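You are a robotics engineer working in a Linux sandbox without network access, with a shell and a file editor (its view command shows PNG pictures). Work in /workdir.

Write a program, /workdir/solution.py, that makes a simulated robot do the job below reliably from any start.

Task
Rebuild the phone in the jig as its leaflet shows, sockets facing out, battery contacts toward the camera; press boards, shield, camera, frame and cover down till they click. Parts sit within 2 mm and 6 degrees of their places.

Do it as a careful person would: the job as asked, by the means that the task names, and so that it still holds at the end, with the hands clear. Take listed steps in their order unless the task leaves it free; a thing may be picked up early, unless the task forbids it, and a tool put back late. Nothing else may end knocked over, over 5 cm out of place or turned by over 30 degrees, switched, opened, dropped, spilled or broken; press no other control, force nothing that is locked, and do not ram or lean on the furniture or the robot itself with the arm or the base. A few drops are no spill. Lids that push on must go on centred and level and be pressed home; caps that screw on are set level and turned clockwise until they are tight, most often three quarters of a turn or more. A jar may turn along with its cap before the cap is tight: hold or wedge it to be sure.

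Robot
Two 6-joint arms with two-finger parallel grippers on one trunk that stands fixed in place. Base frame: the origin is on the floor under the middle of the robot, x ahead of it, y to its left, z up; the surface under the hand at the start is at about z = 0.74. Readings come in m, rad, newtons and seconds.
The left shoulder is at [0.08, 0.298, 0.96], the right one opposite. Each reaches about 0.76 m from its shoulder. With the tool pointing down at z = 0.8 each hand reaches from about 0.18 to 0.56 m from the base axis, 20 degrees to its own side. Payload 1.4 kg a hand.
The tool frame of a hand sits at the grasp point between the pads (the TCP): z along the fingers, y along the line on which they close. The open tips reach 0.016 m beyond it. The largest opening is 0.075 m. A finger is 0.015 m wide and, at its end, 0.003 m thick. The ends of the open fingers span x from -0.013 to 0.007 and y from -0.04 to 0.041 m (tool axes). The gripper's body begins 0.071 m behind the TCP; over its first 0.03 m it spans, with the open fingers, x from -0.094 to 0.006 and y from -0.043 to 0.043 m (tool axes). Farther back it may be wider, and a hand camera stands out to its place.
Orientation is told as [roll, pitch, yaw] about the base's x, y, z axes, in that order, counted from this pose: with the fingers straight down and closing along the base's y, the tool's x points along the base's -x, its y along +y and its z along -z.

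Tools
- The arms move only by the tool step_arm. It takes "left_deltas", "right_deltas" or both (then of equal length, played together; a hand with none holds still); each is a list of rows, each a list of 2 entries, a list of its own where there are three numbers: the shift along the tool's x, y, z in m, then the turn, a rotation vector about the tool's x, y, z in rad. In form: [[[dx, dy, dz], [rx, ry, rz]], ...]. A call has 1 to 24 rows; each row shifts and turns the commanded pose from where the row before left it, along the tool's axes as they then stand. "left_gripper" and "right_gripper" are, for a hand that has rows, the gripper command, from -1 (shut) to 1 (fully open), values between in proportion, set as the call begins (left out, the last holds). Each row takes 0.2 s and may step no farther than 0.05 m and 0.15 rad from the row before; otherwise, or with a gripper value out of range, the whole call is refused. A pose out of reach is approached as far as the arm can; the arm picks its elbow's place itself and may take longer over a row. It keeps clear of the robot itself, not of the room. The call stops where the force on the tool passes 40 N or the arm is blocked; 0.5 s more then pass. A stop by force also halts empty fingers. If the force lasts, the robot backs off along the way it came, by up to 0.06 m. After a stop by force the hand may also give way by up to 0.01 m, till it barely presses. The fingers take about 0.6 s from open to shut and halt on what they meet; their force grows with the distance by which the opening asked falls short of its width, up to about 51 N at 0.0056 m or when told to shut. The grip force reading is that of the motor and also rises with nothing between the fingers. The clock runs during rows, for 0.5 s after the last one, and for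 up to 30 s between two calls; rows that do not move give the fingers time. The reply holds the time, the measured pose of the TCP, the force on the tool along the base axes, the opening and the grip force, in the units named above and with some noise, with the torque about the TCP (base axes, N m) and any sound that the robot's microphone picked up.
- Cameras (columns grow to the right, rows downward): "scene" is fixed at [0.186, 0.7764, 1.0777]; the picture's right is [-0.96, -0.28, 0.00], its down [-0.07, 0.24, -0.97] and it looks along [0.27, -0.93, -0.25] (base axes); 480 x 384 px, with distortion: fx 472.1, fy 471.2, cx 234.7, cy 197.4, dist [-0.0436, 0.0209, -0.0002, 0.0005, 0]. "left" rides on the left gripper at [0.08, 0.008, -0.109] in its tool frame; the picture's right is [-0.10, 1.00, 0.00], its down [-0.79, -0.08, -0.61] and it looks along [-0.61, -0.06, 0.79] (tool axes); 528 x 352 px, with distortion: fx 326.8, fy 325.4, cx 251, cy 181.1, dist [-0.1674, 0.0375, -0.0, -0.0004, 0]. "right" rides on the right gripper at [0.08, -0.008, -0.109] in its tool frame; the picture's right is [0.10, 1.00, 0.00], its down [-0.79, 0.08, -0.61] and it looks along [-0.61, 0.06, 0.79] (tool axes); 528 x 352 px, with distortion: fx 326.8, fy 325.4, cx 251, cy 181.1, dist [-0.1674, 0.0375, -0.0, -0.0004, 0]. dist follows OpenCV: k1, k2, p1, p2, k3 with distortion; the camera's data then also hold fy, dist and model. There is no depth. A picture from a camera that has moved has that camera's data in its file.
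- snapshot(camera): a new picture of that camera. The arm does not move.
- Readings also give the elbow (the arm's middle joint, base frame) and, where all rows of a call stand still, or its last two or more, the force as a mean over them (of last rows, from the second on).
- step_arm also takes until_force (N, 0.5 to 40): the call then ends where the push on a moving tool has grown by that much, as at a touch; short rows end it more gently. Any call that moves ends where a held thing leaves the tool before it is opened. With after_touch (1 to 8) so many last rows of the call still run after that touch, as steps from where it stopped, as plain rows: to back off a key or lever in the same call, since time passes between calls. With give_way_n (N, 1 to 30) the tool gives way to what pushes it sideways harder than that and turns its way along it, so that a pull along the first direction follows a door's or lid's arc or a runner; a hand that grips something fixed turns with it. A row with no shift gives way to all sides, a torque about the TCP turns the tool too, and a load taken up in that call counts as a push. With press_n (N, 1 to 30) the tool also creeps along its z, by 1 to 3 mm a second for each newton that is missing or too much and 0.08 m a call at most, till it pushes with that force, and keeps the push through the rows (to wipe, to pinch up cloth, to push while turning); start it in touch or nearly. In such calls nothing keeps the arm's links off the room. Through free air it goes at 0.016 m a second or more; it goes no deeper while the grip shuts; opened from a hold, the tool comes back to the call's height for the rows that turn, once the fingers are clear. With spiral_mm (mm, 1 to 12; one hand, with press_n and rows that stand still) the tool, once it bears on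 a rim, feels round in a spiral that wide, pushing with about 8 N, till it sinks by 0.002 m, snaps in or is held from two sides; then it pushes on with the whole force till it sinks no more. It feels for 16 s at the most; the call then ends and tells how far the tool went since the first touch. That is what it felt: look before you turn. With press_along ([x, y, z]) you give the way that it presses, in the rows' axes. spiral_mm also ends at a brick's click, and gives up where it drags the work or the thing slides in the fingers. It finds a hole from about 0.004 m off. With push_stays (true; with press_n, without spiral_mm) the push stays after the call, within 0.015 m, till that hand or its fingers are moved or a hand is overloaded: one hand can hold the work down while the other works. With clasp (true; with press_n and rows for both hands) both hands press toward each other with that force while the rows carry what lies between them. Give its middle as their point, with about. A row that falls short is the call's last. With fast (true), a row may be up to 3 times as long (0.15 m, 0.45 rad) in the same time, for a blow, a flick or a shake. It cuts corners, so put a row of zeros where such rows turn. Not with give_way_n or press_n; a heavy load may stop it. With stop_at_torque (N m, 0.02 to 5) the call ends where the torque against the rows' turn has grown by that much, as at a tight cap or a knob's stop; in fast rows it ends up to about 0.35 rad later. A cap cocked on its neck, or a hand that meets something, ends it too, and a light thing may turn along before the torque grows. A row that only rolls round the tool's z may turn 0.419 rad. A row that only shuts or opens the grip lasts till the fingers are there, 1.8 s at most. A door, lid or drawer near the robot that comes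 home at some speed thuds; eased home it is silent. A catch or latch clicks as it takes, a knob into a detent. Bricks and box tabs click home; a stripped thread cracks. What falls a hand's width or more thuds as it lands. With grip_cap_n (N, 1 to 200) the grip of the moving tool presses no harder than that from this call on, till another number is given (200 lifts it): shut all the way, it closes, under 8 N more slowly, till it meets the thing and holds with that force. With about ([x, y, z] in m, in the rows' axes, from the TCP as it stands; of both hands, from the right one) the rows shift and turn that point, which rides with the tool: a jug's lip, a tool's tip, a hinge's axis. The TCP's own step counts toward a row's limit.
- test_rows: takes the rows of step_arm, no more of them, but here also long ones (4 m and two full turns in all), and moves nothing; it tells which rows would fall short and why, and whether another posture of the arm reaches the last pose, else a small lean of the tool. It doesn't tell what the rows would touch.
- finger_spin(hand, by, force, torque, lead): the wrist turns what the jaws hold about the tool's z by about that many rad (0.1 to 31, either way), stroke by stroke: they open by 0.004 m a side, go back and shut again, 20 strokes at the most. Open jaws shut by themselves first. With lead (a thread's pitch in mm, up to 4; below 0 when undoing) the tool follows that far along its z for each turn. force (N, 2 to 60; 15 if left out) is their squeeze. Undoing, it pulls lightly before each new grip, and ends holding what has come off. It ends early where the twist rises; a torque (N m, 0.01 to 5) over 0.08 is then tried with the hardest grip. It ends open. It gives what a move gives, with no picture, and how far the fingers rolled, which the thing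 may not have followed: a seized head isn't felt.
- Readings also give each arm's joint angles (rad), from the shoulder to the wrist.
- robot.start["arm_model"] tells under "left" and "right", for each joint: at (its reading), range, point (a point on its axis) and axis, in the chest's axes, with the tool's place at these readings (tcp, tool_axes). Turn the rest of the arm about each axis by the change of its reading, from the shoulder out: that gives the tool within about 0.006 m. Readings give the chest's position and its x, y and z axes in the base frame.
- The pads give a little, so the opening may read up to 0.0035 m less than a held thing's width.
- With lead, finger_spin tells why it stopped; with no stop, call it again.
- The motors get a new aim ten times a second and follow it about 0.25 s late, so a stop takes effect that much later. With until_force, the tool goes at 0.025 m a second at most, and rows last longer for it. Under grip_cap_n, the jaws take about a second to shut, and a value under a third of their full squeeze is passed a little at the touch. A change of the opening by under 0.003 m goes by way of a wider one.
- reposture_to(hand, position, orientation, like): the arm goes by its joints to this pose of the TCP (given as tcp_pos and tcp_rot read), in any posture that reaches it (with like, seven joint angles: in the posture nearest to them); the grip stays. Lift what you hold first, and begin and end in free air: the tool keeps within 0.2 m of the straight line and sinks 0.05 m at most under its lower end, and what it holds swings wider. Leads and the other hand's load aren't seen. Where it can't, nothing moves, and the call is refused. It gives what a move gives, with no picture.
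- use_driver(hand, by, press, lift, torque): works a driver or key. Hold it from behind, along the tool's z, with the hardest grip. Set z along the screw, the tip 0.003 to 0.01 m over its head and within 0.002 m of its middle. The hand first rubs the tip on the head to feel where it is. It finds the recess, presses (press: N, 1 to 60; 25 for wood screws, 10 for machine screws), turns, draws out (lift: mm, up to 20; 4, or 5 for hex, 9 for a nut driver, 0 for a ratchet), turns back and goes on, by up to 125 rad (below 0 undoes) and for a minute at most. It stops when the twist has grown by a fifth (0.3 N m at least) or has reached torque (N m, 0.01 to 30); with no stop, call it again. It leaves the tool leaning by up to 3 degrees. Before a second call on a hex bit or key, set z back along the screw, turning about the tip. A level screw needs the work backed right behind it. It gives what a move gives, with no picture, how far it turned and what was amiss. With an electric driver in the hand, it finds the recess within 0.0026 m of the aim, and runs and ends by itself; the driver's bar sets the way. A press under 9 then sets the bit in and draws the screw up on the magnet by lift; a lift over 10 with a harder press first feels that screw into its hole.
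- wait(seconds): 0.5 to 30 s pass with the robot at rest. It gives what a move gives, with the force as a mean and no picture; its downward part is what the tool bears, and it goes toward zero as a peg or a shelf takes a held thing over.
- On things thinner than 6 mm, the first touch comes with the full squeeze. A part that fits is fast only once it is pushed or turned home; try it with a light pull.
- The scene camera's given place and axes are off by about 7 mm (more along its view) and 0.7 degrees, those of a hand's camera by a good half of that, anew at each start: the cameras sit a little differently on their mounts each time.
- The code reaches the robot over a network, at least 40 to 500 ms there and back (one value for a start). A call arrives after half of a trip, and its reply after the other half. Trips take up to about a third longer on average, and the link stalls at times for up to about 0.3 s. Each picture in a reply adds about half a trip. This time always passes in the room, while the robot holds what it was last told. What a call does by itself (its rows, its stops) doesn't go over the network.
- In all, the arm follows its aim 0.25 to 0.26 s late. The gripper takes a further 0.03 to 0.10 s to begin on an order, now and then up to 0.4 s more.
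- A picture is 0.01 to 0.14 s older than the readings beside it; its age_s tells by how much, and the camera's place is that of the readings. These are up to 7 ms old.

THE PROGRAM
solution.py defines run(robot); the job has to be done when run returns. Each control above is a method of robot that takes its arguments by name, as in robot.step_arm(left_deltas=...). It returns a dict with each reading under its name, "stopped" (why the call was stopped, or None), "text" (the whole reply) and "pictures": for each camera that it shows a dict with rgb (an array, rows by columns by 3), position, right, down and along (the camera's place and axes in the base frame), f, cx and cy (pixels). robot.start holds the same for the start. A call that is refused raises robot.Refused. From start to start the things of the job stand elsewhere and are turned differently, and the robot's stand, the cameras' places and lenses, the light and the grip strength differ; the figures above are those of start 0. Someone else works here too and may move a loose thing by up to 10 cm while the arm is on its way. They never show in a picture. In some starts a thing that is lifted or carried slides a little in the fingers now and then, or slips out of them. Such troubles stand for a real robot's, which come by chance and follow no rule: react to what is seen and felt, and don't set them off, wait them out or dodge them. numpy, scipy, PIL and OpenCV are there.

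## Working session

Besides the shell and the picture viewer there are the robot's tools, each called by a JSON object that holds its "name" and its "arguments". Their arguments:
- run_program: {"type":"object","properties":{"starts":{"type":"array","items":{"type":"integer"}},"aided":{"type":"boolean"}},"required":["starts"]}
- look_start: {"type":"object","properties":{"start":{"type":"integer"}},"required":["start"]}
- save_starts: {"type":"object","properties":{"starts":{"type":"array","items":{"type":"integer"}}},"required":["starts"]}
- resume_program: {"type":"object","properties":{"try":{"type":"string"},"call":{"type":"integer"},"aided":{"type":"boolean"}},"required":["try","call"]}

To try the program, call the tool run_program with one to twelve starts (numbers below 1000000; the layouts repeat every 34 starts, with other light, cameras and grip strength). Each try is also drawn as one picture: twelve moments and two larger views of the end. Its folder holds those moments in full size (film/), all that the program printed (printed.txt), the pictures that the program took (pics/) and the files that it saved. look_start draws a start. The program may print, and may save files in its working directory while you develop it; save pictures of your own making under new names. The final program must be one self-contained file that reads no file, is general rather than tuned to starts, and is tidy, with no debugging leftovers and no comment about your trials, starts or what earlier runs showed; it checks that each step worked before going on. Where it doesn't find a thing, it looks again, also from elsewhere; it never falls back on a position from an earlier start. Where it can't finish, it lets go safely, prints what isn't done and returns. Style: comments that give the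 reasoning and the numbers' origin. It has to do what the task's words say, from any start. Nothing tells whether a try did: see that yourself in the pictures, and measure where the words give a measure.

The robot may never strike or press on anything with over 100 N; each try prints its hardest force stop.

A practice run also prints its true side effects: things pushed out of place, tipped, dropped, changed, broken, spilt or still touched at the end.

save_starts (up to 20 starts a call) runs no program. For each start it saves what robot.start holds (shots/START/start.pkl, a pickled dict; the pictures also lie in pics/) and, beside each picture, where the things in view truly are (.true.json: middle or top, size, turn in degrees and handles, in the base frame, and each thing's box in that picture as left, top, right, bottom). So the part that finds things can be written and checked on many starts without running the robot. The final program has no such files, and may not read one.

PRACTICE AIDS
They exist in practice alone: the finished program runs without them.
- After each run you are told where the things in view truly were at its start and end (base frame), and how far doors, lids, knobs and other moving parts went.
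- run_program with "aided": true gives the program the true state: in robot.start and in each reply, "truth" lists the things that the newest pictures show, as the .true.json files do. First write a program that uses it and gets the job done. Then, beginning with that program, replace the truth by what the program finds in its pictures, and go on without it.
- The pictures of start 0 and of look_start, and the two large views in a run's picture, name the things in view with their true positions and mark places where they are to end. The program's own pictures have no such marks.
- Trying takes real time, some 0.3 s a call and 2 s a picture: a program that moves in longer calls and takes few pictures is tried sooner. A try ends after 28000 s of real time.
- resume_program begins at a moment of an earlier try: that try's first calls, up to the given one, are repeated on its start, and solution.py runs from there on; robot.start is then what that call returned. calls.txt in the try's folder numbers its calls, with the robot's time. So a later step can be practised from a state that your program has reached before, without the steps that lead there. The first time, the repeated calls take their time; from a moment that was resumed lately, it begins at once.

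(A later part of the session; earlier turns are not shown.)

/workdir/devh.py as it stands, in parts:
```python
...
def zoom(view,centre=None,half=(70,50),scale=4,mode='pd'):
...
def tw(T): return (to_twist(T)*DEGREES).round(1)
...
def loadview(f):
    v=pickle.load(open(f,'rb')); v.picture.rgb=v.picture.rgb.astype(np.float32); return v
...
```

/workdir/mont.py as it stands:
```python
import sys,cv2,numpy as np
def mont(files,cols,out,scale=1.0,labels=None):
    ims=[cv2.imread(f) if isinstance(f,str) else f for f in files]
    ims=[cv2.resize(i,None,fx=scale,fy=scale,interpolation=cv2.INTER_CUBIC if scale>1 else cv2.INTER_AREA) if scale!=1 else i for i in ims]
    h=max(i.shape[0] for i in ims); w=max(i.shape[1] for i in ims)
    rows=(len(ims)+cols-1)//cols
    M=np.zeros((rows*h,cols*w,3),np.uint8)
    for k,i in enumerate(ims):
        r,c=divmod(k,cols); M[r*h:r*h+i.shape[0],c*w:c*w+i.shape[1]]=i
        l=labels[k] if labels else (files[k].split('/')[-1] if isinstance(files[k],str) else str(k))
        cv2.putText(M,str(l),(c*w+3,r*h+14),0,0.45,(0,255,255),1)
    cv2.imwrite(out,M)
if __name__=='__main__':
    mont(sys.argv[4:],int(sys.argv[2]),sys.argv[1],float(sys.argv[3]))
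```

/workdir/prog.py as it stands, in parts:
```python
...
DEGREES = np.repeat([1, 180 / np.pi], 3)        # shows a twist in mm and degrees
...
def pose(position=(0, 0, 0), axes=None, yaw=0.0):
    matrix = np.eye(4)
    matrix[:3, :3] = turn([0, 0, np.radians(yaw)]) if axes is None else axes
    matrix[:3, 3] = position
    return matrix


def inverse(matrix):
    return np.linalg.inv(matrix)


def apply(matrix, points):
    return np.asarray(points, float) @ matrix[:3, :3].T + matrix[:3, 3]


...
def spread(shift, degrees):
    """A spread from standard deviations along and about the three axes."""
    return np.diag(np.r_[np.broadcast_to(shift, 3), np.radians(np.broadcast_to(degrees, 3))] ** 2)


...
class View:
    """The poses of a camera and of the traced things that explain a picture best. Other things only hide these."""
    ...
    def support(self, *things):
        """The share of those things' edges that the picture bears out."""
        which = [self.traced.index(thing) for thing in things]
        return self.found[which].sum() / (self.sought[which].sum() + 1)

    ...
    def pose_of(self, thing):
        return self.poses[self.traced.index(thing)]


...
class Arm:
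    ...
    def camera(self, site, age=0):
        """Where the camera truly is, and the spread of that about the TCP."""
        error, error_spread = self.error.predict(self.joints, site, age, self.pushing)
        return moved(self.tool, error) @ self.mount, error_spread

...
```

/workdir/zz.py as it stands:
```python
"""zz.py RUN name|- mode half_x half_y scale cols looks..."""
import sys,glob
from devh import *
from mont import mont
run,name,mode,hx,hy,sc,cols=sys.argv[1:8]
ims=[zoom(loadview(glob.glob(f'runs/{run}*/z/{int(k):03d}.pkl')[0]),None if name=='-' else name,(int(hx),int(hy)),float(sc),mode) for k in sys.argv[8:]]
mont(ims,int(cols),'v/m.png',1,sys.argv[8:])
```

```bash
cd /workdir; grep -v '^$' runs/038*/printed.txt | sed -n '/===== camera/,/===== buzzer/p' | cut -c1-190; python3 zz.py 038 cam pdr 90 70 2.4 1 122 127 132 162
```

```text
===== camera
.ck 107 t=133.8 real=172
pick[107] camera right 0 45
 look[109] r 0.1s q0.65 d [-2.4  2.4 -0.9 -0.2  0.2  0.6] whi0.64 cam0.61 buz0.71 ear0.68 fin0.63
  creep[112] (-3.1 -0.3 7.1) (-0.7 -2.1 -1.7) (-0.7 -1.3 -1.2) rot [-0.2 -0.5 -0.3]
 look[113] r 0.3s q0.57 d [ 1.9 -2.5 -0.3  0.1 -0.1 -0. ] whi0.53 cam0.55 buz0.76 ear0.79 por0.50 spe0.73 fin0.64
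  creep[116] (1.9 1.0 5.4) (1.2 0.8 4.3) (-0.3 1.0 1.9) (0.1 0.5 -0.4) rot [-0.2  0.3 -0.1]
 look[117] r 0.2s q0.51 d [ 0.6 -0.6  0.1 -0.1 -0.  -0.1] whi0.44 cam0.60 buz0.78 ear0.83 por0.51 spe0.71 fin0.67
 look[119] r 0.2s q0.52 d [ 0.2 -0.1  0.2  0.  -0.1 -0. ] whi0.46 cam0.63 buz0.79 ear0.78 por0.51 spe0.72 fin0.69
picked[120] tip [-0.   1.2  2.1] rot [-0.4 -0.1  0.3] 10.9
.ck 120 t=147.6 real=187
 look[122] r 0.3s q0.54 d [ 1.  -3.7 -0.8  0.1  0.2 -0.2] jig0.55 cha0.54 fin0.71 cam0.69
.look[122]  edge [ 5.3 -2.7 34.2 -1.3 -0.4 -0.7] F [ 7.1  4.2 -1.5] tips [-0.1  1.2  2.2] 10.9
  creep[126] (-0.1 6.0 23.8) (1.5 2.2 4.4) (0.7 2.1 3.7) (0.7 0.1 -0.2) rot [-0.1  0.5  0.2]
 look[127] r 0.3s q0.42 d [-0.3  2.4  0.9  0.  -0.   0.1] jig0.40 cha0.42 fin0.77 cam0.63
.look[127]  edge [-2.2 -0.5 10.7 -0.1  0.6  0.5] F [-3.1 -2.4  1.9] tips [-0.1  1.2  2.2] 10.9
  creep[131] (-2.1 -0.5 6.2) (-1.2 -2.6 -0.5) (-1.2 -2.3 -2.3) (-0.9 -1.9 -2.0) (-0.3 -0.8 -1.0) rot [-0.2  0.   0.2]
 look[132] r 0.2s q0.34 d [-1.   0.9 -0.1  0.1 -0.1  0. ] jig0.58 cha0.33 fin0.76 cam0.56
.look[132]  edge [-0.5 -0.9  3.3 -0.4  0.   0.3] F [-2.1 -0.7 -0.1] tips [-0.1  1.2  2.2] 10.9
hover[132]  edge [-0.5 -0.9  3.3 -0.4  0.   0.3] F [-2.1 -0.7 -0.1] tips [-0.1  1.2  2.2] 10.9
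 look[138] r 0.3s q0.35 d [-1.2  0.8 -0.1  0.  -0.2  0.2] jig0.66 cha0.33 fin0.74 cam0.61
.look[138]  edge [ 0.2 -1.6  2.1 -0.7 -0.  -0.2] F [-1.1 -1.5  1.6] tips [-0.1  1.2  2.2] 10.9
  steer[138] (-0.5 -0.9 3.3|0.8 -2.1 -0.1) (-0.5 -0.6 3.1|1.2 -2.6 1.5) (-0.6 -0.6 2.8|1.7 -4.0 -0.5) (-0.8 2.1 4.4|3.1 -2.9 1.3) (0.4 0.1 1.9|3.7 -5.7 2.0) (0.1 0.1 2.2|1.5 -1.0 1.6)
 look[144] r 0.3s q0.36 d [0.  0.1 0.  0.1 0.  0.1] jig0.64 cha0.34 fin0.74 cam0.61
.look[144]  edge [-0.2 -0.3  1.6 -0.7  0.2 -0.1] F [-1.4 -1.9  1.7] tips [-0.1  1.2  2.3] 10.9
  steer[144] (0.2 -1.6 2.1|1.5 -1.1 1.6) (0.1 -1.4 2.1|1.1 -1.8 0.7) (-0.4 -0.5 1.2|1.7 -3.0 2.6) (-0.5 -0.5 1.4|0.7 -2.4 1.2) (-0.3 -0.4 1.4|1.2 -3.4 2.2) (-0.3 -0.4 1.5|1.9 -1.4 1.7)
 look[150] r 0.3s q0.35 d [-0.2  0.5  0.5  0.   0.   0.1] jig0.64 cha0.34 fin0.75 cam0.57
.look[150]  edge [-1.4  1.8  1.9 -0.2  0.4  0.1] F [-2.  -1.9  2.3] tips [-0.1  1.2  2.2] 10.9
  steer[150] (-0.2 -0.3 1.6|1.9 -1.4 1.7) (-0.2 -0.3 1.5|0.5 -2.0 2.3) (0.1 -0.3 1.4|2.6 -4.1 3.1) (0.1 -0.2 1.2|3.0 -4.7 2.8) (0.2 -0.1 1.4|0.9 -2.2 2.7) (-1.0 1.9 1.5|1.9 -2.0 2.3)
 look[156] r 0.3s q0.37 d [-0.1  0.6  0.1  0.  -0.  -0.1] jig0.65 cha0.35 fin0.75 cam0.57
.look[156]  edge [-1.3  2.8  1.9  0.1  0.3  0.3] F [-0.4  0.9  2.5] tips [-0.1  1.2  2.2] 10.9
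  steer[156] (-1.4 1.8 1.9|1.9 -2.0 2.3) (-1.8 2.3 2.3|0.4 0.1 1.5) (-1.2 2.6 2.1|1.2 -2.4 2.2) (-1.4 2.6 2.3|-0.4 0.3 1.5) (-0.9 2.8 1.9|-0.3 -0.8 2.2) (-1.0 2.7 2.0|-0.9 -0.4 2.5)
 look[162] r 0.2s q0.36 d [-0.3  0.2  0.5  0.  -0.  -0. ] jig0.59 cha0.34 fin0.75 cam0.62
.look[162]  edge [ 0.5  1.2  1.4 -0.3 -0.4 -0.1] F [-0.4 -0.2  1.1] tips [-0.1  1.2  2.3] 10.9
  steer[162] (-1.3 2.8 1.9|-0.9 -0.4 2.5) (-0.6 2.7 1.8|-1.2 1.4 1.5) (-0.3 2.8 1.7|-1.8 3.4 1.7) (-0.0 2.4 1.5|0.5 0.0 1.5) (0.1 1.7 1.6|-1.8 3.1 1.4) (0.2 1.1 1.1|0.2 -0.4 1.1)
 look[168] r 0.3s q0.35 d [ 0.2 -0.4  0.  -0.   0.  -0.1] jig0.55 cha0.34 fin0.73 cam0.64
.look[168]  edge [ 0.5  0.2  1.5 -0.3 -0.6  0. ] F [3.4 2.3 2.8] tips [-0.1  1.2  2.3] 10.9
  steer[168] (0.5 1.2 1.4|0.2 -0.4 1.1) (0.7 0.8 1.7|-0.0 1.1 1.8) (0.6 0.6 1.9|-0.7 1.8 1.6) (0.1 0.2 1.6|-0.2 2.2 1.6) (-0.1 0.1 1.7|-2.6 4.9 2.3) (-0.3 -0.1 1.7|-2.4 3.4 2.8)
 look[174] r 0.4s q0.35 d [ 0.2 -0.8  0.5 -0.  -0.1  0.1] jig0.40 cha0.35 fin0.73 cam0.62
.look[174]  edge [ 0.3  0.   1.5 -0.4 -0.3 -0.7] F [-1.8 -1.1  3. ] tips [-0.1  1.2  2.3] 10.9
  steer[174] (0.5 0.2 1.5|-2.4 3.4 2.8) (0.3 0.2 1.4|-1.3 3.3 1.3) (0.3 0.2 1.3|-2.6 3.2 2.4) (0.5 0.2 1.3|-2.4 3.4 2.4) (0.5 0.2 1.2|-1.2 2.1 2.2) (0.2 0.1 1.0|1.1 -1.8 3.0)
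 look[180] r 0.3s q0.37 d [-0.  -0.1  0.3  0.  -0.  -0. ] jig0.37 cha0.37 fin0.73 cam0.65
.look[180]  edge [ 0.1  0.   1.4 -0.5 -0.2 -0.6] F [-0.8 -1.9  3.4] tips [-0.1  1.2  2.3] 10.9
  steer[180] (0.3 0.0 1.5|1.1 -1.8 3.0) (0.6 0.3 1.5|1.5 -1.6 3.8) (0.3 0.1 1.7|1.7 -1.4 2.6) (0.3 0.1 1.6|0.6 -0.8 2.8) (0.3 0.1 1.5|0.0 -0.1 3.7) (0.3 0.0 1.3|1.9 -0.8 3.4)
 look[185] r 0.3s q0.37 d [ 0.2  0.   0.2  0.  -0.   0. ] jig0.36 cha0.37 fin0.72 cam0.66
.look[185]  edge [ 0.   0.1  1.4 -0.4 -0.2 -0.7] F [-2.6  0.3  5.2] tips [-0.1  1.2  2.3] 10.9
  steer[185] (0.1 0.0 1.4|1.9 -0.8 3.4) (0.1 -0.1 1.4|0.8 -0.9 4.3) (-0.0 0.0 1.7|-2.7 3.6 3.3) (-0.0 -0.0 1.4|-0.3 1.0 4.4) (-0.0 -0.0 1.3|-0.2 -2.6 5.2)
 look[191] r 0.3s q0.37 d [ 0.  -0.3  0.6  0.  -0.   0. ] jig0.33 cha0.37 fin0.74 cam0.60
.look[191]  edge [-0.4  1.1  1.4  0.1 -0.1 -0.5] F [-2.1 -2.6  3.9] tips [-0.1  1.2  2.3] 10.9
  steer[191] (0.0 0.1 1.4|-0.3 -2.6 5.2) (-0.9 0.5 0.9|1.3 -2.3 5.3) (-0.5 0.7 1.2|-0.3 -0.8 4.4) (-1.0 0.9 1.1|-0.7 1.1 6.0) (-1.0 1.0 1.1|-0.7 -0.4 4.6) (-0.7 1.1 1.0|2.6 -2.0 3.9)
 look[197] r 0.3s q0.38 d [ 0.2 -0.3 -0.1 -0.  -0.  -0.1] jig0.42 cha0.38 fin0.74 cam0.59
.look[197]  edge [-0.2  1.3  1.4  0.5 -0.4 -0.2] F [ 1.2 -0.1  3.6] tips [-0.1  1.2  2.3] 10.9
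  steer[197] (-0.4 1.1 1.4|2.6 -2.1 3.9) (-0.3 1.1 1.4|0.3 0.3 5.3) (-0.7 1.2 1.4|2.4 -3.1 5.0) (-0.7 1.2 1.5|0.4 0.4 4.5) (-0.2 1.1 1.5|0.6 -1.6 4.7) (-0.4 1.0 1.7|0.1 1.2 3.6)
 look[203] r 0.3s q0.37 d [ 0.1 -0.2  0.2  0.  -0.   0. ] jig0.50 cha0.36 fin0.74 cam0.60
.look[203]  edge [-0.4  1.   1.3  0.5 -0.5  0.3] F [2.  0.5 4.3] tips [-0.1  1.1  2.3] 10.9
  steer[203] (-0.2 1.3 1.4|0.1 1.2 3.6) (-0.4 1.2 1.2|-0.9 1.6 4.9) (-0.4 1.2 1.0|0.5 -1.0 4.8) (-0.4 1.2 1.5|-1.8 4.7 4.9) (-0.4 0.7 0.8|1.7 -2.4 5.2) (-0.2 0.9 1.3|-0.5 2.0 4.3)
 look[207] r 0.2s q0.36 d [-0.1 -0.1  0.4  0.  -0.   0.1] jig0.27 cha0.36 fin0.73 cam0.60
.look[207]  edge [-0.3  0.1  1.3  0.2 -0.5  0.3] F [2.  0.  5.5] tips [-0.1  1.1  2.3] 10.9
  steer[207] (-0.4 1.0 1.3|-0.5 2.0 4.3) (-0.3 0.7 1.1|-2.9 4.3 4.4) (-0.3 0.7 1.0|-1.3 2.9 4.4) (-0.1 0.1 1.1|-0.0 2.0 5.5)
 look[213] r 0.4s q0.38 d [ 0.1 -0.1  0.5 -0.  -0.  -0. ] jig0.32 cha0.38 fin0.71 cam0.64
.look[213]  edge [-0.3 -0.1  1.3  0.5 -0.2 -0.3] F [0.6 0.6 6. ] tips [-0.1  1.1  2.3] 10.9
  steer[213] (-0.3 0.1 1.3|-0.0 2.0 5.5) (-0.5 -0.0 1.3|-2.3 2.8 4.8) (-0.7 -0.2 1.1|-2.1 1.7 4.5) (-0.6 -0.2 0.9|-0.1 1.2 5.8) (-0.5 -0.2 0.9|-0.8 0.9 5.4) (-0.4 -0.1 1.0|-0.6 0.6 6.0)
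the camera does not go in
RECOVER[213] 10.9
   TRUTH[213] camera xy [-1.2  2.8] yaw -1.0 tilt 3 [0.768, 0.776] chassis [0.573, -0.052, 0.767] -90.0
.ck 215 t=218.8 real=309
 look[217] r 0.2s q0.50 d [ 0.3  0.9 -0.9  0.   0.1  0.1] jig0.50 cha0.50 fin0.73 cam0.67
.look[217]  edge [ 0.5 -3.4 30.  -0.6 -0.6 -0. ] F [-0.1  1.6 -1.8] tips [-0.   1.1  2.3] 10.9
  creep[221] (-3.3 2.7 23.3) (-1.3 1.2 10.9) (-0.9 0.5 4.4) (-0.2 0.5 1.9) rot [0.  0.3 0.1]
 look[222] r 0.3s q0.46 d [ 0.6 -0.   0.1 -0.   0.1 -0. ] jig0.52 cha0.45 fin0.72 cam0.67
.look[222]  edge [ 0.   1.1 12.   0.2  0.3  0.1] F [0.3 0.  1.5] tips [-0.   1.1  2.3] 10.9
  creep[228] (0.1 1.1 7.6) (1.5 -0.8 -1.2) (1.5 -0.7 -1.2) (0.6 1.1 -0.4) (0.7 1.1 -0.4) (0.6 1.2 -0.4) (0.6 0.6 -0.8) rot [-0.1  0.3  0. ]
 look[229] r 0.3s q0.35 d [-0.9  0.1  0.1  0.  -0.1  0.1] jig0.65 cha0.33 fin0.71 cam0.63
.look[229]  edge [ 0.7 -0.6  3.9  0.   0.3  0. ] F [5.  2.  0.5] tips [-0.   1.1  2.3] 10.9
hover[229]  edge [ 0.7 -0.6  3.9  0.   0.3  0. ] F [5.  2.  0.5] tips [-0.   1.1  2.3] 10.9
 look[235] r 0.3s q0.34 d [-0.8  0.3 -0.2  0.1 -0.2 -0. ] jig0.37 cha0.34 fin0.70 cam0.63
.look[235]  edge [-0.2 -1.   1.1 -0.4  0.8 -0.3] F [-5.  -2.7  1.8] tips [-0.1  1.1  2.3] 10.9
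  steer[235] (0.7 -0.6 3.9|-2.1 5.0 0.5) (1.3 -1.0 3.5|-0.2 0.5 1.0) (1.0 -1.6 2.1|5.8 -8.2 1.2) (-0.1 -0.7 2.7|2.2 -2.4 1.5) (0.1 -0.9 1.5|4.7 -8.3 2.7) (0.0 -0.6 1.4|2.8 -4.9 1.8)
 look[241] r 0.2s q0.34 d [-0.3  0.3  0.1  0.   0.  -0. ] jig0.44 cha0.33 fin0.71 cam0.62
.look[241]  edge [-0.4 -0.6  1.1 -0.3  0.6  0. ] F [-4.2 -2.   2.9] tips [-0.1  1.1  2.3] 10.9
  steer[241] (-0.2 -1.0 1.1|2.8 -4.9 1.8) (-0.2 -1.0 1.0|3.4 -5.3 3.0) (-0.3 -0.8 1.4|-0.3 -1.5 2.2) (-0.1 -0.8 1.0|3.1 -6.0 3.2) (-0.4 -0.8 1.3|0.3 -1.8 3.7) (-0.1 -0.6 1.1|2.1 -4.2 2.9)
 look[243] r 0.3s q0.35 d [-0.4  0.4  0.4 -0.  -0.   0.1] jig0.65 cha0.33 fin0.72 cam0.61
.look[243]  edge [-0.3 -0.2  1.5 -0.5  0.4  0.3] F [-6.2 -3.8  4.4] tips [-0.1  1.   2.3] 10.9
  steer[243] (-0.4 -0.6 1.1|2.1 -4.2 2.9) (-0.3 -0.0 1.2|3.9 -6.1 4.4)
 look[244] r 0.3s q0.34 d [ 1.7  1.5  1.5  0.2 -0.4 -0.1] jig0.37 cha0.34 fin0.74 cam0.65
.look[244]  edge [-0.4 -0.1  1.5 -0.   0.3  0.3] F [-6.2 -3.8  4.4] tips [-0.1  1.1  2.3] 10.9
  steer[244] (-0.3 -0.2 1.5|3.9 -6.1 4.4)
 look[245] r 0.3s q0.33 d [ 1.6  0.4  1.7  0.2 -0.4 -0.1] jig0.31 cha0.33 fin0.74 cam0.65
.look[245]  edge [-0.4 -0.   1.5  0.4  0.3  0.3] F [-6.2 -3.8  4.4] tips [-0.1  1.1  2.3] 10.9
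  steer[245] (-0.4 -0.1 1.5|3.9 -6.1 4.4)
 look[251] r 0.3s q0.36 d [ 0.1 -0.7  0.2 -0.1  0.  -0.1] jig0.59 cha0.36 fin0.74 cam0.57
.look[251]  edge [-1.6  2.7  2.   0.7  0.2  0.6] F [-2.3 -2.5  2.6] tips [-0.1  1.1  2.3] 10.9
  steer[251] (-0.4 -0.0 1.5|3.9 -6.1 4.4) (-2.8 4.9 5.1|0.8 -1.1 1.3) (-1.8 3.1 2.8|-0.3 -0.1 0.8) (-1.8 2.9 2.0|3.5 -4.7 1.7) (-1.5 2.9 2.3|0.0 -0.6 2.1) (-1.4 2.6 2.0|2.5 -2.2 2.6)
 look[257] r 0.3s q0.35 d [-0.3  0.2 -0.1 -0.   0.   0. ] jig0.50 cha0.34 fin0.73 cam0.55
.look[257]  edge [-0.8  2.   1.8  0.3 -0.   0.5] F [3.1 1.7 2.1] tips [-0.1  1.1  2.3] 10.9
  steer[257] (-1.6 2.7 2.0|2.5 -2.2 2.6) (-1.3 2.6 1.9|0.6 -1.1 3.0) (-1.3 2.6 1.9|0.6 -0.3 1.8) (-1.3 2.4 2.2|0.2 -0.3 2.8) (-0.5 2.4 2.0|0.6 -1.6 2.9) (-0.4 2.1 2.0|-1.8 3.1 2.1)
 look[263] r 0.3s q0.35 d [-0.1  0.1  0.2  0.  -0.1  0.1] jig0.47 cha0.34 fin0.72 cam0.64
.look[263]  edge [ 0.6 -0.   1.5 -0.6 -0.2 -0. ] F [2.4 0.7 2.3] tips [-0.1  1.   2.3] 10.9
  steer[263] (-0.8 2.0 1.8|-1.8 3.1 2.1) (0.1 1.2 2.0|-4.6 7.6 1.1) (1.0 0.1 1.4|-1.6 1.3 2.8) (0.5 -0.2 1.6|-0.4 3.3 2.1) (0.7 -0.2 1.6|-2.0 4.4 2.5) (0.9 -0.3 1.4|-0.7 2.4 2.3)
 look[269] r 0.3s q0.35 d [-0.1 -0.3  0.8 -0.   0.  -0.1] jig0.54 cha0.34 fin0.72 cam0.65
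.look[269]  edge [ 0.4 -0.3  1.5 -0.5 -0.  -0.2] F [-2.9 -2.   4.8] tips [-0.1  1.   2.3] 10.9
  steer[269] (0.6 -0.0 1.5|-0.8 2.4 2.3) (0.5 -0.1 1.4|0.6 1.1 2.2) (-0.1 -0.1 1.5|-0.8 1.9 2.7) (0.4 -0.2 1.2|-0.1 1.9 3.1) (0.5 -0.1 1.1|-0.5 1.2 2.6) (0.1 -0.3 0.8|2.1 -2.8 4.8)
 look[275] r 0.4s q0.36 d [-0.  -0.3 -0.  -0.  -0.  -0. ] jig0.55 cha0.36 fin0.73 cam0.62
.look[275]  edge [-0.   0.8  1.4 -0.2  0.2 -0.3] F [ 1.1 -0.1  3.9] tips [-0.1  1.   2.3] 10.9
  steer[275] (0.4 -0.3 1.5|2.1 -2.8 4.8) (0.3 -0.3 1.8|0.8 -1.6 3.7) (0.1 0.1 1.9|-1.1 2.9 3.2) (0.1 0.1 1.9|-0.5 0.3 2.3) (0.0 0.6 1.8|-0.5 1.1 3.7) (-0.2 0.6 1.8|0.1 1.1 3.9)
 look[281] r 0.2s q0.36 d [ 0.  -0.3  0.3 -0.  -0.  -0.1] jig0.44 cha0.36 fin0.72 cam0.61
.look[281]  edge [-0.3  1.   1.4  0.   0.3 -0.3] F [ 0.5 -0.3  5.1] tips [-0.1  1.   2.3] 10.9
  steer[281] (-0.0 0.8 1.4|0.1 1.1 3.9) (-0.2 0.7 1.2|1.0 -1.9 4.5) (-0.2 0.7 1.2|-0.1 0.2 5.5) (-0.5 0.8 1.1|0.6 -1.9 4.7) (-0.3 0.9 0.9|1.5 -1.6 4.8) (-0.6 0.9 1.3|0.3 0.5 5.1)
 look[287] r 0.3s q0.38 d [ 0.2  0.   0.3  0.  -0.  -0. ] jig0.44 cha0.37 fin0.73 cam0.58
.look[287]  edge [-0.2  1.   1.4  0.3  0.1 -0.3] F [0.9 0.4 4.1] tips [-0.1  0.9  2.3] 10.9
  steer[287] (-0.3 1.0 1.4|0.3 0.5 5.1) (-0.3 0.9 1.2|1.3 -2.6 5.2) (-0.3 0.8 1.5|0.2 0.8 4.9) (-0.3 1.0 1.4|-0.0 1.0 5.5) (-0.2 1.1 1.5|-0.3 1.7 4.0) (-0.3 0.9 1.3|-0.4 0.9 4.1)
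 look[293] r 0.3s q0.37 d [ 0.2 -0.2  0.1 -0.  -0.  -0. ] jig0.44 cha0.37 fin0.72 cam0.62
.look[293]  edge [-0.1  0.7  1.3  0.3 -0.1 -0. ] F [3.2 0.5 5.3] tips [-0.1  0.9  2.3] 10.9
  steer[293] (-0.2 1.0 1.4|-0.4 0.9 4.1) (-0.2 1.0 1.4|0.5 -0.3 4.3) (-0.1 0.7 1.2|3.0 -3.4 4.3) (-0.1 0.7 1.8|-2.1 3.8 3.9) (-0.0 0.6 1.4|-0.5 2.1 4.8) (-0.1 0.5 1.4|-0.6 3.2 5.3)
 look[299] r 0.3s q0.38 d [ 0.2 -0.7  0.7 -0.  -0.1 -0. ] jig0.50 cha0.37 fin0.72 cam0.62
.look[299]  edge [-0.3  0.3  1.3  0.3 -0.1  0.1] F [1.8 0.9 5.7] tips [-0.1  0.9  2.3] 10.9
  steer[299] (-0.1 0.7 1.3|-0.6 3.2 5.3) (-0.1 0.7 1.3|-1.2 3.4 3.9) (-0.1 0.7 1.1|-1.6 1.9 5.4) (-0.5 0.4 0.9|1.3 -2.0 5.0) (-0.7 0.4 1.3|-2.1 5.1 5.3) (-0.8 0.1 0.9|-0.9 1.8 5.7)
the camera does not go in
RECOVER[299] 10.9
   TRUTH[299] camera xy [-0.2  2.8] yaw 0.0 tilt 3 [0.768, 0.776] chassis [0.573, -0.052, 0.767] -90.0
.ck 301 t=281.9 real=422
 look[303] r 0.2s q0.51 d [ 0.6  0.8 -0.5  0.1  0.1  0.1] jig0.44 cha0.51 fin0.71 cam0.66
.look[303]  edge [ 3.4 -5.2 27.9 -1.3 -1.2 -0.1] F [1.  0.7 0. ] tips [-0.1  0.9  2.3] 10.9
  creep[307] (-3.0 5.3 23.9) (-4.7 3.4 13.1) (-2.1 1.3 5.6) (0.6 -0.8 0.0) rot [-0.   0.5 -0. ]
 look[308] r 0.3s q0.39 d [ 1.1 -0.3  0.1  0.1  0.1  0. ] jig0.35 cha0.39 fin0.71 cam0.62
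.look[308]  edge [ 1.3  0.1 10.3  0.   0.5 -0. ] F [1.6 0.8 0.9] tips [-0.1  0.9  2.3] 10.9
  creep[317] (1.3 0.1 5.8) (1.3 -0.4 1.2) (1.9 -1.2 -1.8) (1.1 -0.4 -1.5) (1.1 -0.4 -1.6) (1.2 -0.1 -1.7) (1.1 -0.2 -1.5) (1.0 -0.1 -1.5) (0.9 -0.1 -1.3) (0.0 -0.4 -0.8) rot [-0.1  0.3  0.2]
 look[318] r 0.2s q0.34 d [-0.6  0.3 -0.2  0.  -0.1  0. ] jig0.62 cha0.33 fin0.72 cam0.56
.look[318]  edge [-0.4 -1.5  3.5  0.   0.2  0.2] F [-2.1 -1.4  1.2] tips [-0.1  0.9  2.3] 10.9
  creep[324] (-0.1 -1.4 -1.0) (-0.9 0.1 1.0) (-0.8 0.1 1.0) (-0.9 0.1 1.1) (-1.1 0.5 1.1) (-1.2 0.7 1.6) (-0.1 0.8 1.2) rot [0.4 0.  0.1]
 look[325] r 0.2s q0.37 d [-0.1  0.5  0.3 -0.  -0.   0. ] jig0.61 cha0.35 fin0.70 cam0.68
.look[325]  edge [-0.5  0.7  6.1  0.5 -0.   0. ] F [-5.6 -3.6  2.1] tips [-0.   0.9  2.4] 10.9
hover[325]  edge [-0.5  0.7  6.1  0.5 -0.   0. ] F [-5.6 -3.6  2.1] tips [-0.   0.9  2.4] 10.9
 look[331] r 0.4s q0.35 d [-0.   0.6 -0.  -0.   0.1  0.1] jig0.70 cha0.33 fin0.72 cam0.64
.look[331]  edge [-0.5 -0.8  3.9 -0.1 -0.1  0.3] F [-1.8 -1.5  2.2] tips [-0.1  0.8  2.3] 10.9
  steer[331] (-0.5 0.7 6.1|3.7 -5.5 2.1) (0.1 0.6 6.8|0.6 -1.3 1.0) (-0.2 0.5 5.8|2.6 -6.0 1.5) (0.2 0.1 5.3|1.2 -2.0 1.0) (0.3 -0.2 5.2|-0.4 0.6 0.9) (-0.0 -0.8 4.1|1.5 -1.8 2.2)
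 look[337] r 0.3s q0.34 d [-0.9 -0.6 -0.7  0.2 -0.1 -0. ] jig0.39 cha0.34 fin0.71 cam0.63
.look[337]  edge [-0.3 -0.8  1.2  0.   0.3  0. ] F [1.4 1.7 1.6] tips [-0.1  0.8  2.3] 10.9
  steer[337] (-0.5 -0.8 3.9|1.5 -1.8 2.2) (-0.6 -0.8 2.7|-0.1 -2.2 0.6) (-0.7 -0.9 2.0|0.9 -1.8 0.3) (-0.5 -1.0 1.4|4.1 -6.3 1.7) (-0.4 -0.8 1.8|1.1 -2.5 2.3) (-1.2 0.1 2.0|-1.7 1.4 1.6)
 look[343] r 0.4s q0.35 d [-0.2  0.4  0.5  0.1 -0.1  0.1] jig0.42 cha0.34 fin0.70 cam0.64
.look[343]  edge [-0.2 -0.7  1.1  0.1  0.4 -0. ] F [-3.9 -1.   4.4] tips [-0.1  0.8  2.3] 10.9
  steer[343] (-0.3 -0.8 1.2|-1.7 1.4 1.6) (0.2 -1.1 0.5|0.9 -3.2 2.0) (0.2 -1.1 0.5|1.5 -2.4 1.3) (-0.1 -0.9 0.9|0.1 0.0 2.2) (0.2 -0.8 0.4|2.0 -3.9 3.6) (0.2 -0.8 0.4|1.1 -3.9 4.4)
 look[349] r 0.3s q0.37 d [ 0.3 -0.2 -0.2 -0.1  0.1 -0. ] jig0.41 cha0.37 fin0.73 cam0.56
.look[349]  edge [-1.6  4.   1.9  1.1  0.4  0.4] F [2.5 2.  2.5] tips [-0.1  0.8  2.3] 10.9
  steer[349] (-0.2 -0.7 1.1|1.1 -3.9 4.4) (-2.6 3.7 2.8|1.8 -3.9 2.4) (-2.5 4.0 2.1|0.1 -1.8 2.8) (-2.4 4.0 2.2|1.2 -1.9 2.0) (-1.8 3.9 2.3|-1.7 1.4 2.5) (-1.3 3.7 2.2|-2.0 2.5 2.5)
 look[355] r 0.3s q0.35 d [ 0.2  0.5  0.1  0.1 -0.2  0. ] jig0.41 cha0.35 fin0.74 cam0.58
.look[355]  edge [ 0.8  1.6  1.2  0.4 -0.2  0.2] F [1.8 1.4 2.6] tips [-0.1  0.8  2.3] 10.9
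  steer[355] (-1.6 4.0 1.9|-2.0 2.5 2.5) (-1.6 3.6 1.8|-2.6 3.8 2.4) (-0.4 2.9 1.2|2.3 -2.5 3.5) (0.0 2.7 1.6|-3.9 5.5 1.6) (0.4 1.2 1.4|-2.7 4.6 3.2) (0.8 1.0 1.0|-1.4 1.8 2.6)
 look[361] r 0.3s q0.35 d [-0.1 -0.5  0.3 -0.1 -0.1 -0.1] jig0.48 cha0.35 fin0.71 cam0.61
.look[361]  edge [ 0.9  0.4  1.2  0.1  0.  -0.5] F [2.8 0.9 3.3] tips [-0.1  0.8  2.3] 10.9
  steer[361] (0.8 1.6 1.2|-1.4 1.8 2.6) (0.8 1.3 1.4|-2.4 3.4 1.9) (1.1 1.0 1.2|-0.7 1.2 3.4) (1.0 0.7 1.4|-2.6 4.2 1.0) (0.9 0.4 1.2|-2.1 3.9 3.5) (0.7 0.4 1.0|-0.9 2.8 3.3)
 look[367] r 0.3s q0.34 d [-0.8 -0.7  0.3 -0.1  0.1 -0. ] jig0.42 cha0.34 fin0.72 cam0.64
.look[367]  edge [ 0.4 -1.3  1.4 -0.1 -0.2  0. ] F [0.4 0.  3.5] tips [-0.1  0.8  2.3] 10.9
  steer[367] (0.9 0.4 1.2|-0.9 2.8 3.3) (0.7 -0.0 1.1|-1.0 1.8 2.9) (0.4 -0.4 1.5|-0.7 1.2 2.6) (0.4 -0.6 1.4|-1.4 2.7 2.2) (0.5 -0.5 0.9|-0.3 -0.4 4.5) (0.5 -0.6 1.3|-0.0 0.4 3.5)
   [368] t=331.7  ['heard: snap']
  steer[368] (0.4 -1.3 1.4|-0.0 0.4 3.5) (0.2 -3.0 0.4|0.1 1.4 3.0)
rubbed[368]  edge [ 0.2 -3.   0.4 -0.5 -0.1  0.3] F [ 1.4 -0.1  3. ] tips [-0.1  0.8  2.3] 10.9
 look[372] r 0.3s q0.53 d [-0.1  1.2 -0.  -0.   0.1  0. ] jig0.60 cha0.50 cam0.75 fin0.75
 look[374] r 0.3s q0.62 d [ 0.1  0.   0.6  0.2 -0.1  0.1] jig0.50 cha0.65 cam0.68 fin0.70
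INSPECT[374] camera [-0.2  0.1 -0.  -1.4 -0.6  0.5] sd [0.3 0.4 0.3 1.3 1.6 1.8] True 0
   TRUTH[374] camera xy [-0.2 -0.2] yaw 0.0 tilt 0 [0.767, 0.775] chassis [0.573, -0.052, 0.767] -90.0
===== buzzer
```

View /workdir/v/m.png

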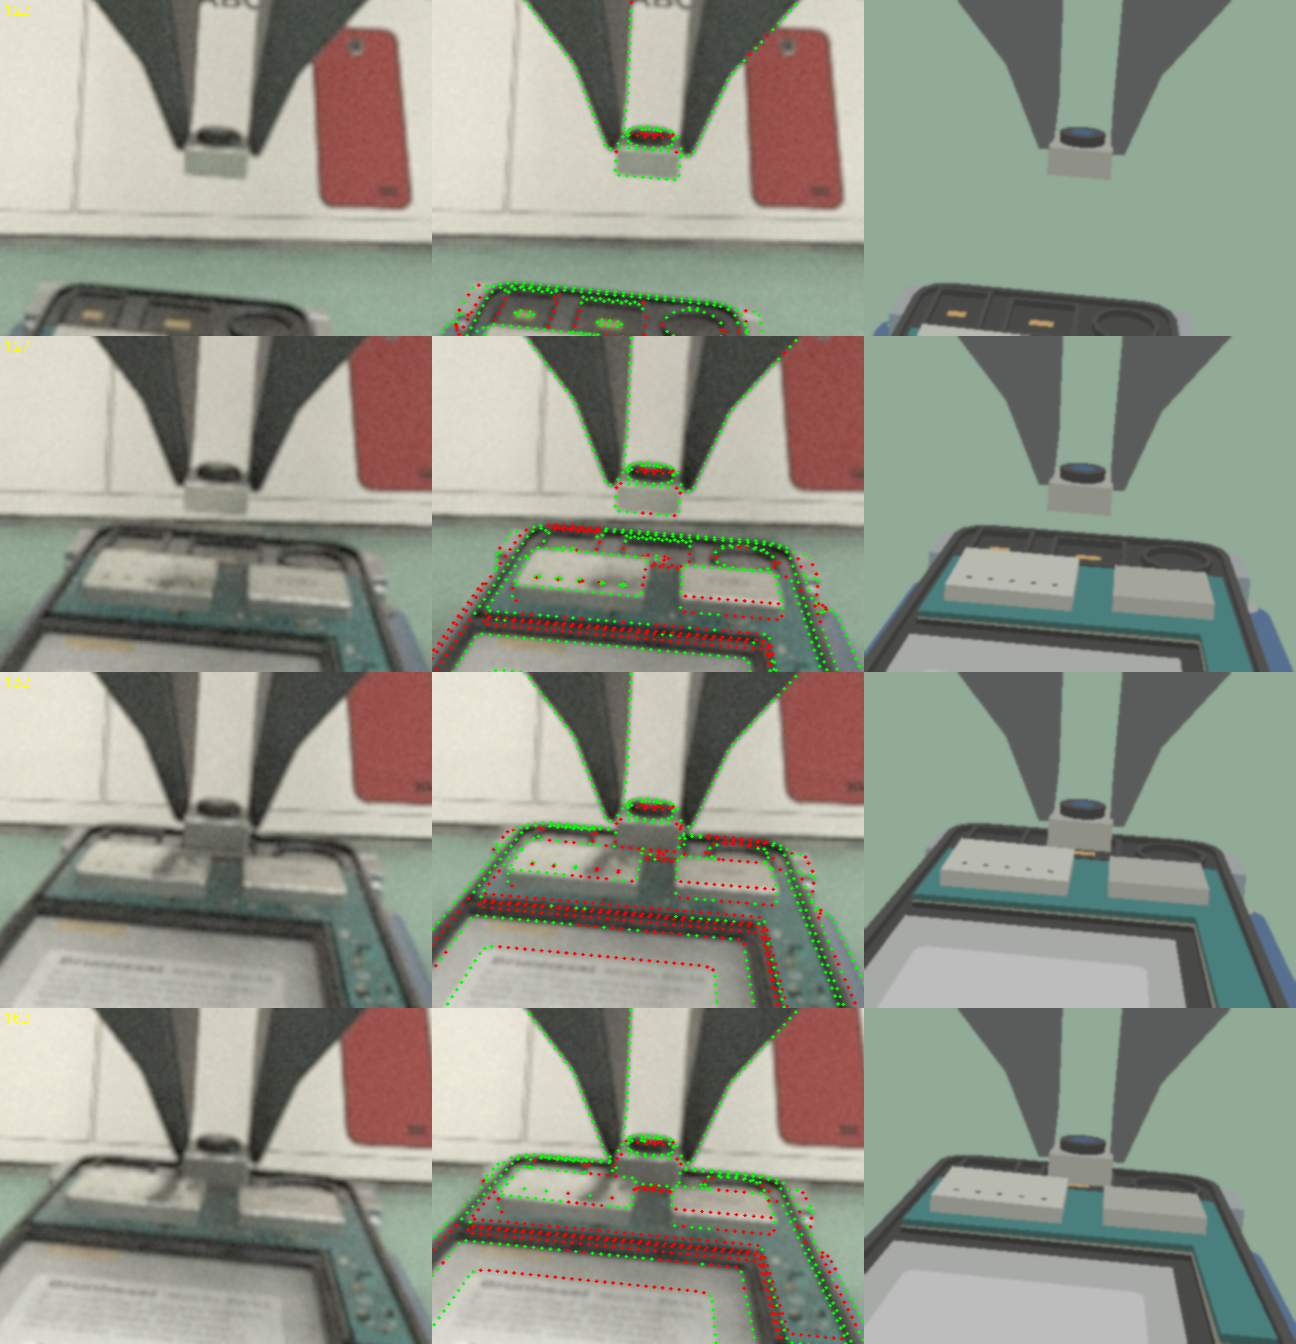

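```bash
cd /workdir; cat > u18.py <<'E'
import sys,glob
from devh import *
from mont import mont
ims=[]
for k in (127,132,162,213):
    v=loadview(glob.glob(f'runs/038*/z/{k:03d}.pkl')[0])
    for t,at in zip(v.traced,v.poses): t.pose=at
    ch=[t for t in v.traced if t.name=='chassis'][0]; cam=v.traced[-1]
    print(k,[t.name for t in v.traced],'merit',round(v.merit,1),'chassis sd',(np.sqrt(np.diag(ch.spread))*DEGREES).round(2),'chassis on jig',tw(inverse(v.traced[0].pose)@ch.pose))
    piv=(v.camera@cam.pose)[:3,3]
    for dy in (-3,-1.5,0,1.5,3,4.5):
        c=pose(ch.pose[:3,:3]@[0,dy,0])@v.camera
        w=View(v.picture,c,piv,spread(1,0.5),v.traced)
        print('  ',dy,round(w.merit,1),[round(w.support(t),2) for t in w.traced],tw(inverse(w.pose_of(ch)@cam.seat)@w.camera@w.pose_of(cam)),tw(inverse(w.poses[0])@w.pose_of(ch)))
        if k==162 and dy in(0,3): ims.append(zoom(w,apply(inverse(w.camera)@w.pose_of(ch),[0,-5,3]),(130,90),2.4,'pd'))
mont(ims,1,'v/m.png',1)
E
python3 u18.py
```

```text
127 ['jig', 'chassis', 'fingers', 'camera'] merit 172.1 chassis sd [0.09 0.19 0.07 0.06 0.08 0.11] chassis on jig [-0.1  0.2 -0.   0.4  0.  -0.2]
   -3 177.9 [np.float64(0.4), np.float64(0.43), np.float64(0.77), np.float64(0.62)] [-2.3 -0.7 10.8 -0.2  0.7  0.6] [-0.1  0.1 -0.   0.4  0.  -0.2]
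   -1.5 179.0 [np.float64(0.39), np.float64(0.43), np.float64(0.77), np.float64(0.62)] [-2.3 -0.7 10.8 -0.2  0.6  0.6] [-0.1  0.2 -0.   0.3  0.  -0.2]
   0 179.7 [np.float64(0.4), np.float64(0.42), np.float64(0.77), np.float64(0.62)] [-2.3 -0.7 10.7 -0.2  0.6  0.6] [-0.1  0.2 -0.   0.3  0.  -0.2]
   1.5 177.5 [np.float64(0.4), np.float64(0.42), np.float64(0.77), np.float64(0.62)] [-2.3 -0.6 10.7 -0.2  0.6  0.6] [-0.1  0.3 -0.   0.3  0.  -0.2]
   3 172.9 [np.float64(0.39), np.float64(0.42), np.float64(0.77), np.float64(0.62)] [-2.3 -0.6 10.7 -0.2  0.6  0.6] [-0.1  0.3 -0.   0.3  0.  -0.2]
   4.5 166.1 [np.float64(0.39), np.float64(0.42), np.float64(0.77), np.float64(0.62)] [-2.3 -0.5 10.7 -0.2  0.6  0.6] [-0.1  0.4 -0.   0.3  0.  -0.2]
132 ['jig', 'chassis', 'fingers', 'camera'] merit 106.3 chassis sd [0.17 0.25 0.07 0.07 0.08 0.23] chassis on jig [-0.3  0.3 -0.1  0.3 -0.   0.1]
   -3 112.8 [np.float64(0.65), np.float64(0.33), np.float64(0.76), np.float64(0.53)] [-0.7 -2.1  3.2 -0.3  0.   0.1] [-0.3  0.1 -0.   0.3  0.   0.2]
   -1.5 115.7 [np.float64(0.65), np.float64(0.33), np.float64(0.76), np.float64(0.53)] [-0.7 -2.   3.2 -0.3  0.   0.1] [-0.3  0.2 -0.   0.3  0.   0.3]
   0 115.3 [np.float64(0.64), np.float64(0.33), np.float64(0.76), np.float64(0.53)] [-0.7 -2.   3.2 -0.3  0.   0. ] [-0.3  0.2 -0.1  0.3  0.   0.3]
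   1.5 115.9 [np.float64(0.64), np.float64(0.33), np.float64(0.76), np.float64(0.53)] [-0.6 -1.9  3.1 -0.3  0.   0. ] [-0.3  0.3 -0.1  0.3  0.   0.3]
   3 124.8 [np.float64(0.63), np.float64(0.34), np.float64(0.76), np.float64(0.56)] [-0.7 -0.2  2.7 -0.6 -0.3  0.1] [-0.4  0.3 -0.1  0.3  0.   0.2]
   4.5 122.8 [np.float64(0.63), np.float64(0.34), np.float64(0.76), np.float64(0.56)] [-0.6  0.   2.6 -0.6 -0.2 -0. ] [-0.3  0.4 -0.1  0.3  0.   0.2]
162 ['jig', 'chassis', 'fingers', 'camera'] merit 127.2 chassis sd [0.12 0.26 0.11 0.09 0.1  0.13] chassis on jig [-0.5  0.7  0.   0.2 -0.   0. ]
   -3 129.1 [np.float64(0.63), np.float64(0.34), np.float64(0.75), np.float64(0.62)] [ 0.4  0.9  1.5 -0.4 -0.4  0.1] [-0.5  0.5  0.   0.2 -0.   0. ]
   -1.5 131.8 [np.float64(0.62), np.float64(0.35), np.float64(0.75), np.float64(0.63)] [ 0.4  0.9  1.5 -0.4 -0.4  0.1] [-0.5  0.6  0.   0.2 -0.   0. ]
   0 133.6 [np.float64(0.62), np.float64(0.35), np.float64(0.75), np.float64(0.62)] [ 0.4  0.9  1.5 -0.4 -0.4  0.1] [-0.5  0.7  0.   0.2 -0.   0. ]
   1.5 151.2 [np.float64(0.56), np.float64(0.37), np.float64(0.75), np.float64(0.63)] [ 0.3  2.6  1.1 -0.6 -0.7  0.1] [-0.5  0.7  0.   0.2  0.  -0. ]
   3 152.1 [np.float64(0.57), np.float64(0.37), np.float64(0.75), np.float64(0.63)] [ 0.3  2.7  1.1 -0.7 -0.7  0.1] [-0.5  0.7 -0.   0.2  0.  -0. ]
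   4.5 149.1 [np.float64(0.57), np.float64(0.37), np.float64(0.75), np.float64(0.63)] [ 0.4  2.9  1.  -0.6 -0.6  0.1] [-0.5  0.8 -0.   0.2 -0.  -0. ]
213 ['jig', 'chassis', 'fingers', 'camera'] merit 139.1 chassis sd [0.17 0.23 0.11 0.11 0.1  0.15] chassis on jig [ 0.5  0.7  0.1  0.  -0.   0.2]
   -3 136.4 [np.float64(0.34), np.float64(0.38), np.float64(0.71), np.float64(0.64)] [-0.3 -0.1  1.3  0.6 -0.2 -0.3] [ 0.6  0.6  0.1  0.  -0.   0.2]
   -1.5 139.5 [np.float64(0.34), np.float64(0.38), np.float64(0.71), np.float64(0.64)] [-0.3 -0.1  1.3  0.6 -0.2 -0.3] [ 0.6  0.6  0.1  0.  -0.   0.2]
   0 140.3 [np.float64(0.33), np.float64(0.38), np.float64(0.71), np.float64(0.64)] [-0.3 -0.1  1.3  0.6 -0.2 -0.3] [ 0.6  0.7  0.1  0.1 -0.   0.2]
   1.5 140.0 [np.float64(0.33), np.float64(0.38), np.float64(0.71), np.float64(0.64)] [-0.3 -0.1  1.3  0.6 -0.2 -0.3] [ 0.5  0.7  0.1  0.1 -0.1  0.2]
   3 151.0 [np.float64(0.25), np.float64(0.39), np.float64(0.71), np.float64(0.6)] [-0.3  1.5  1.   0.3 -0.3 -0.3] [ 0.5  0.8  0.1  0.1 -0.   0.2]
   4.5 147.5 [np.float64(0.25), np.float64(0.39), np.float64(0.71), np.float64(0.6)] [-0.3  1.5  1.   0.3 -0.3 -0.3] [ 0.5  0.8  0.   0.1 -0.   0.2]
```

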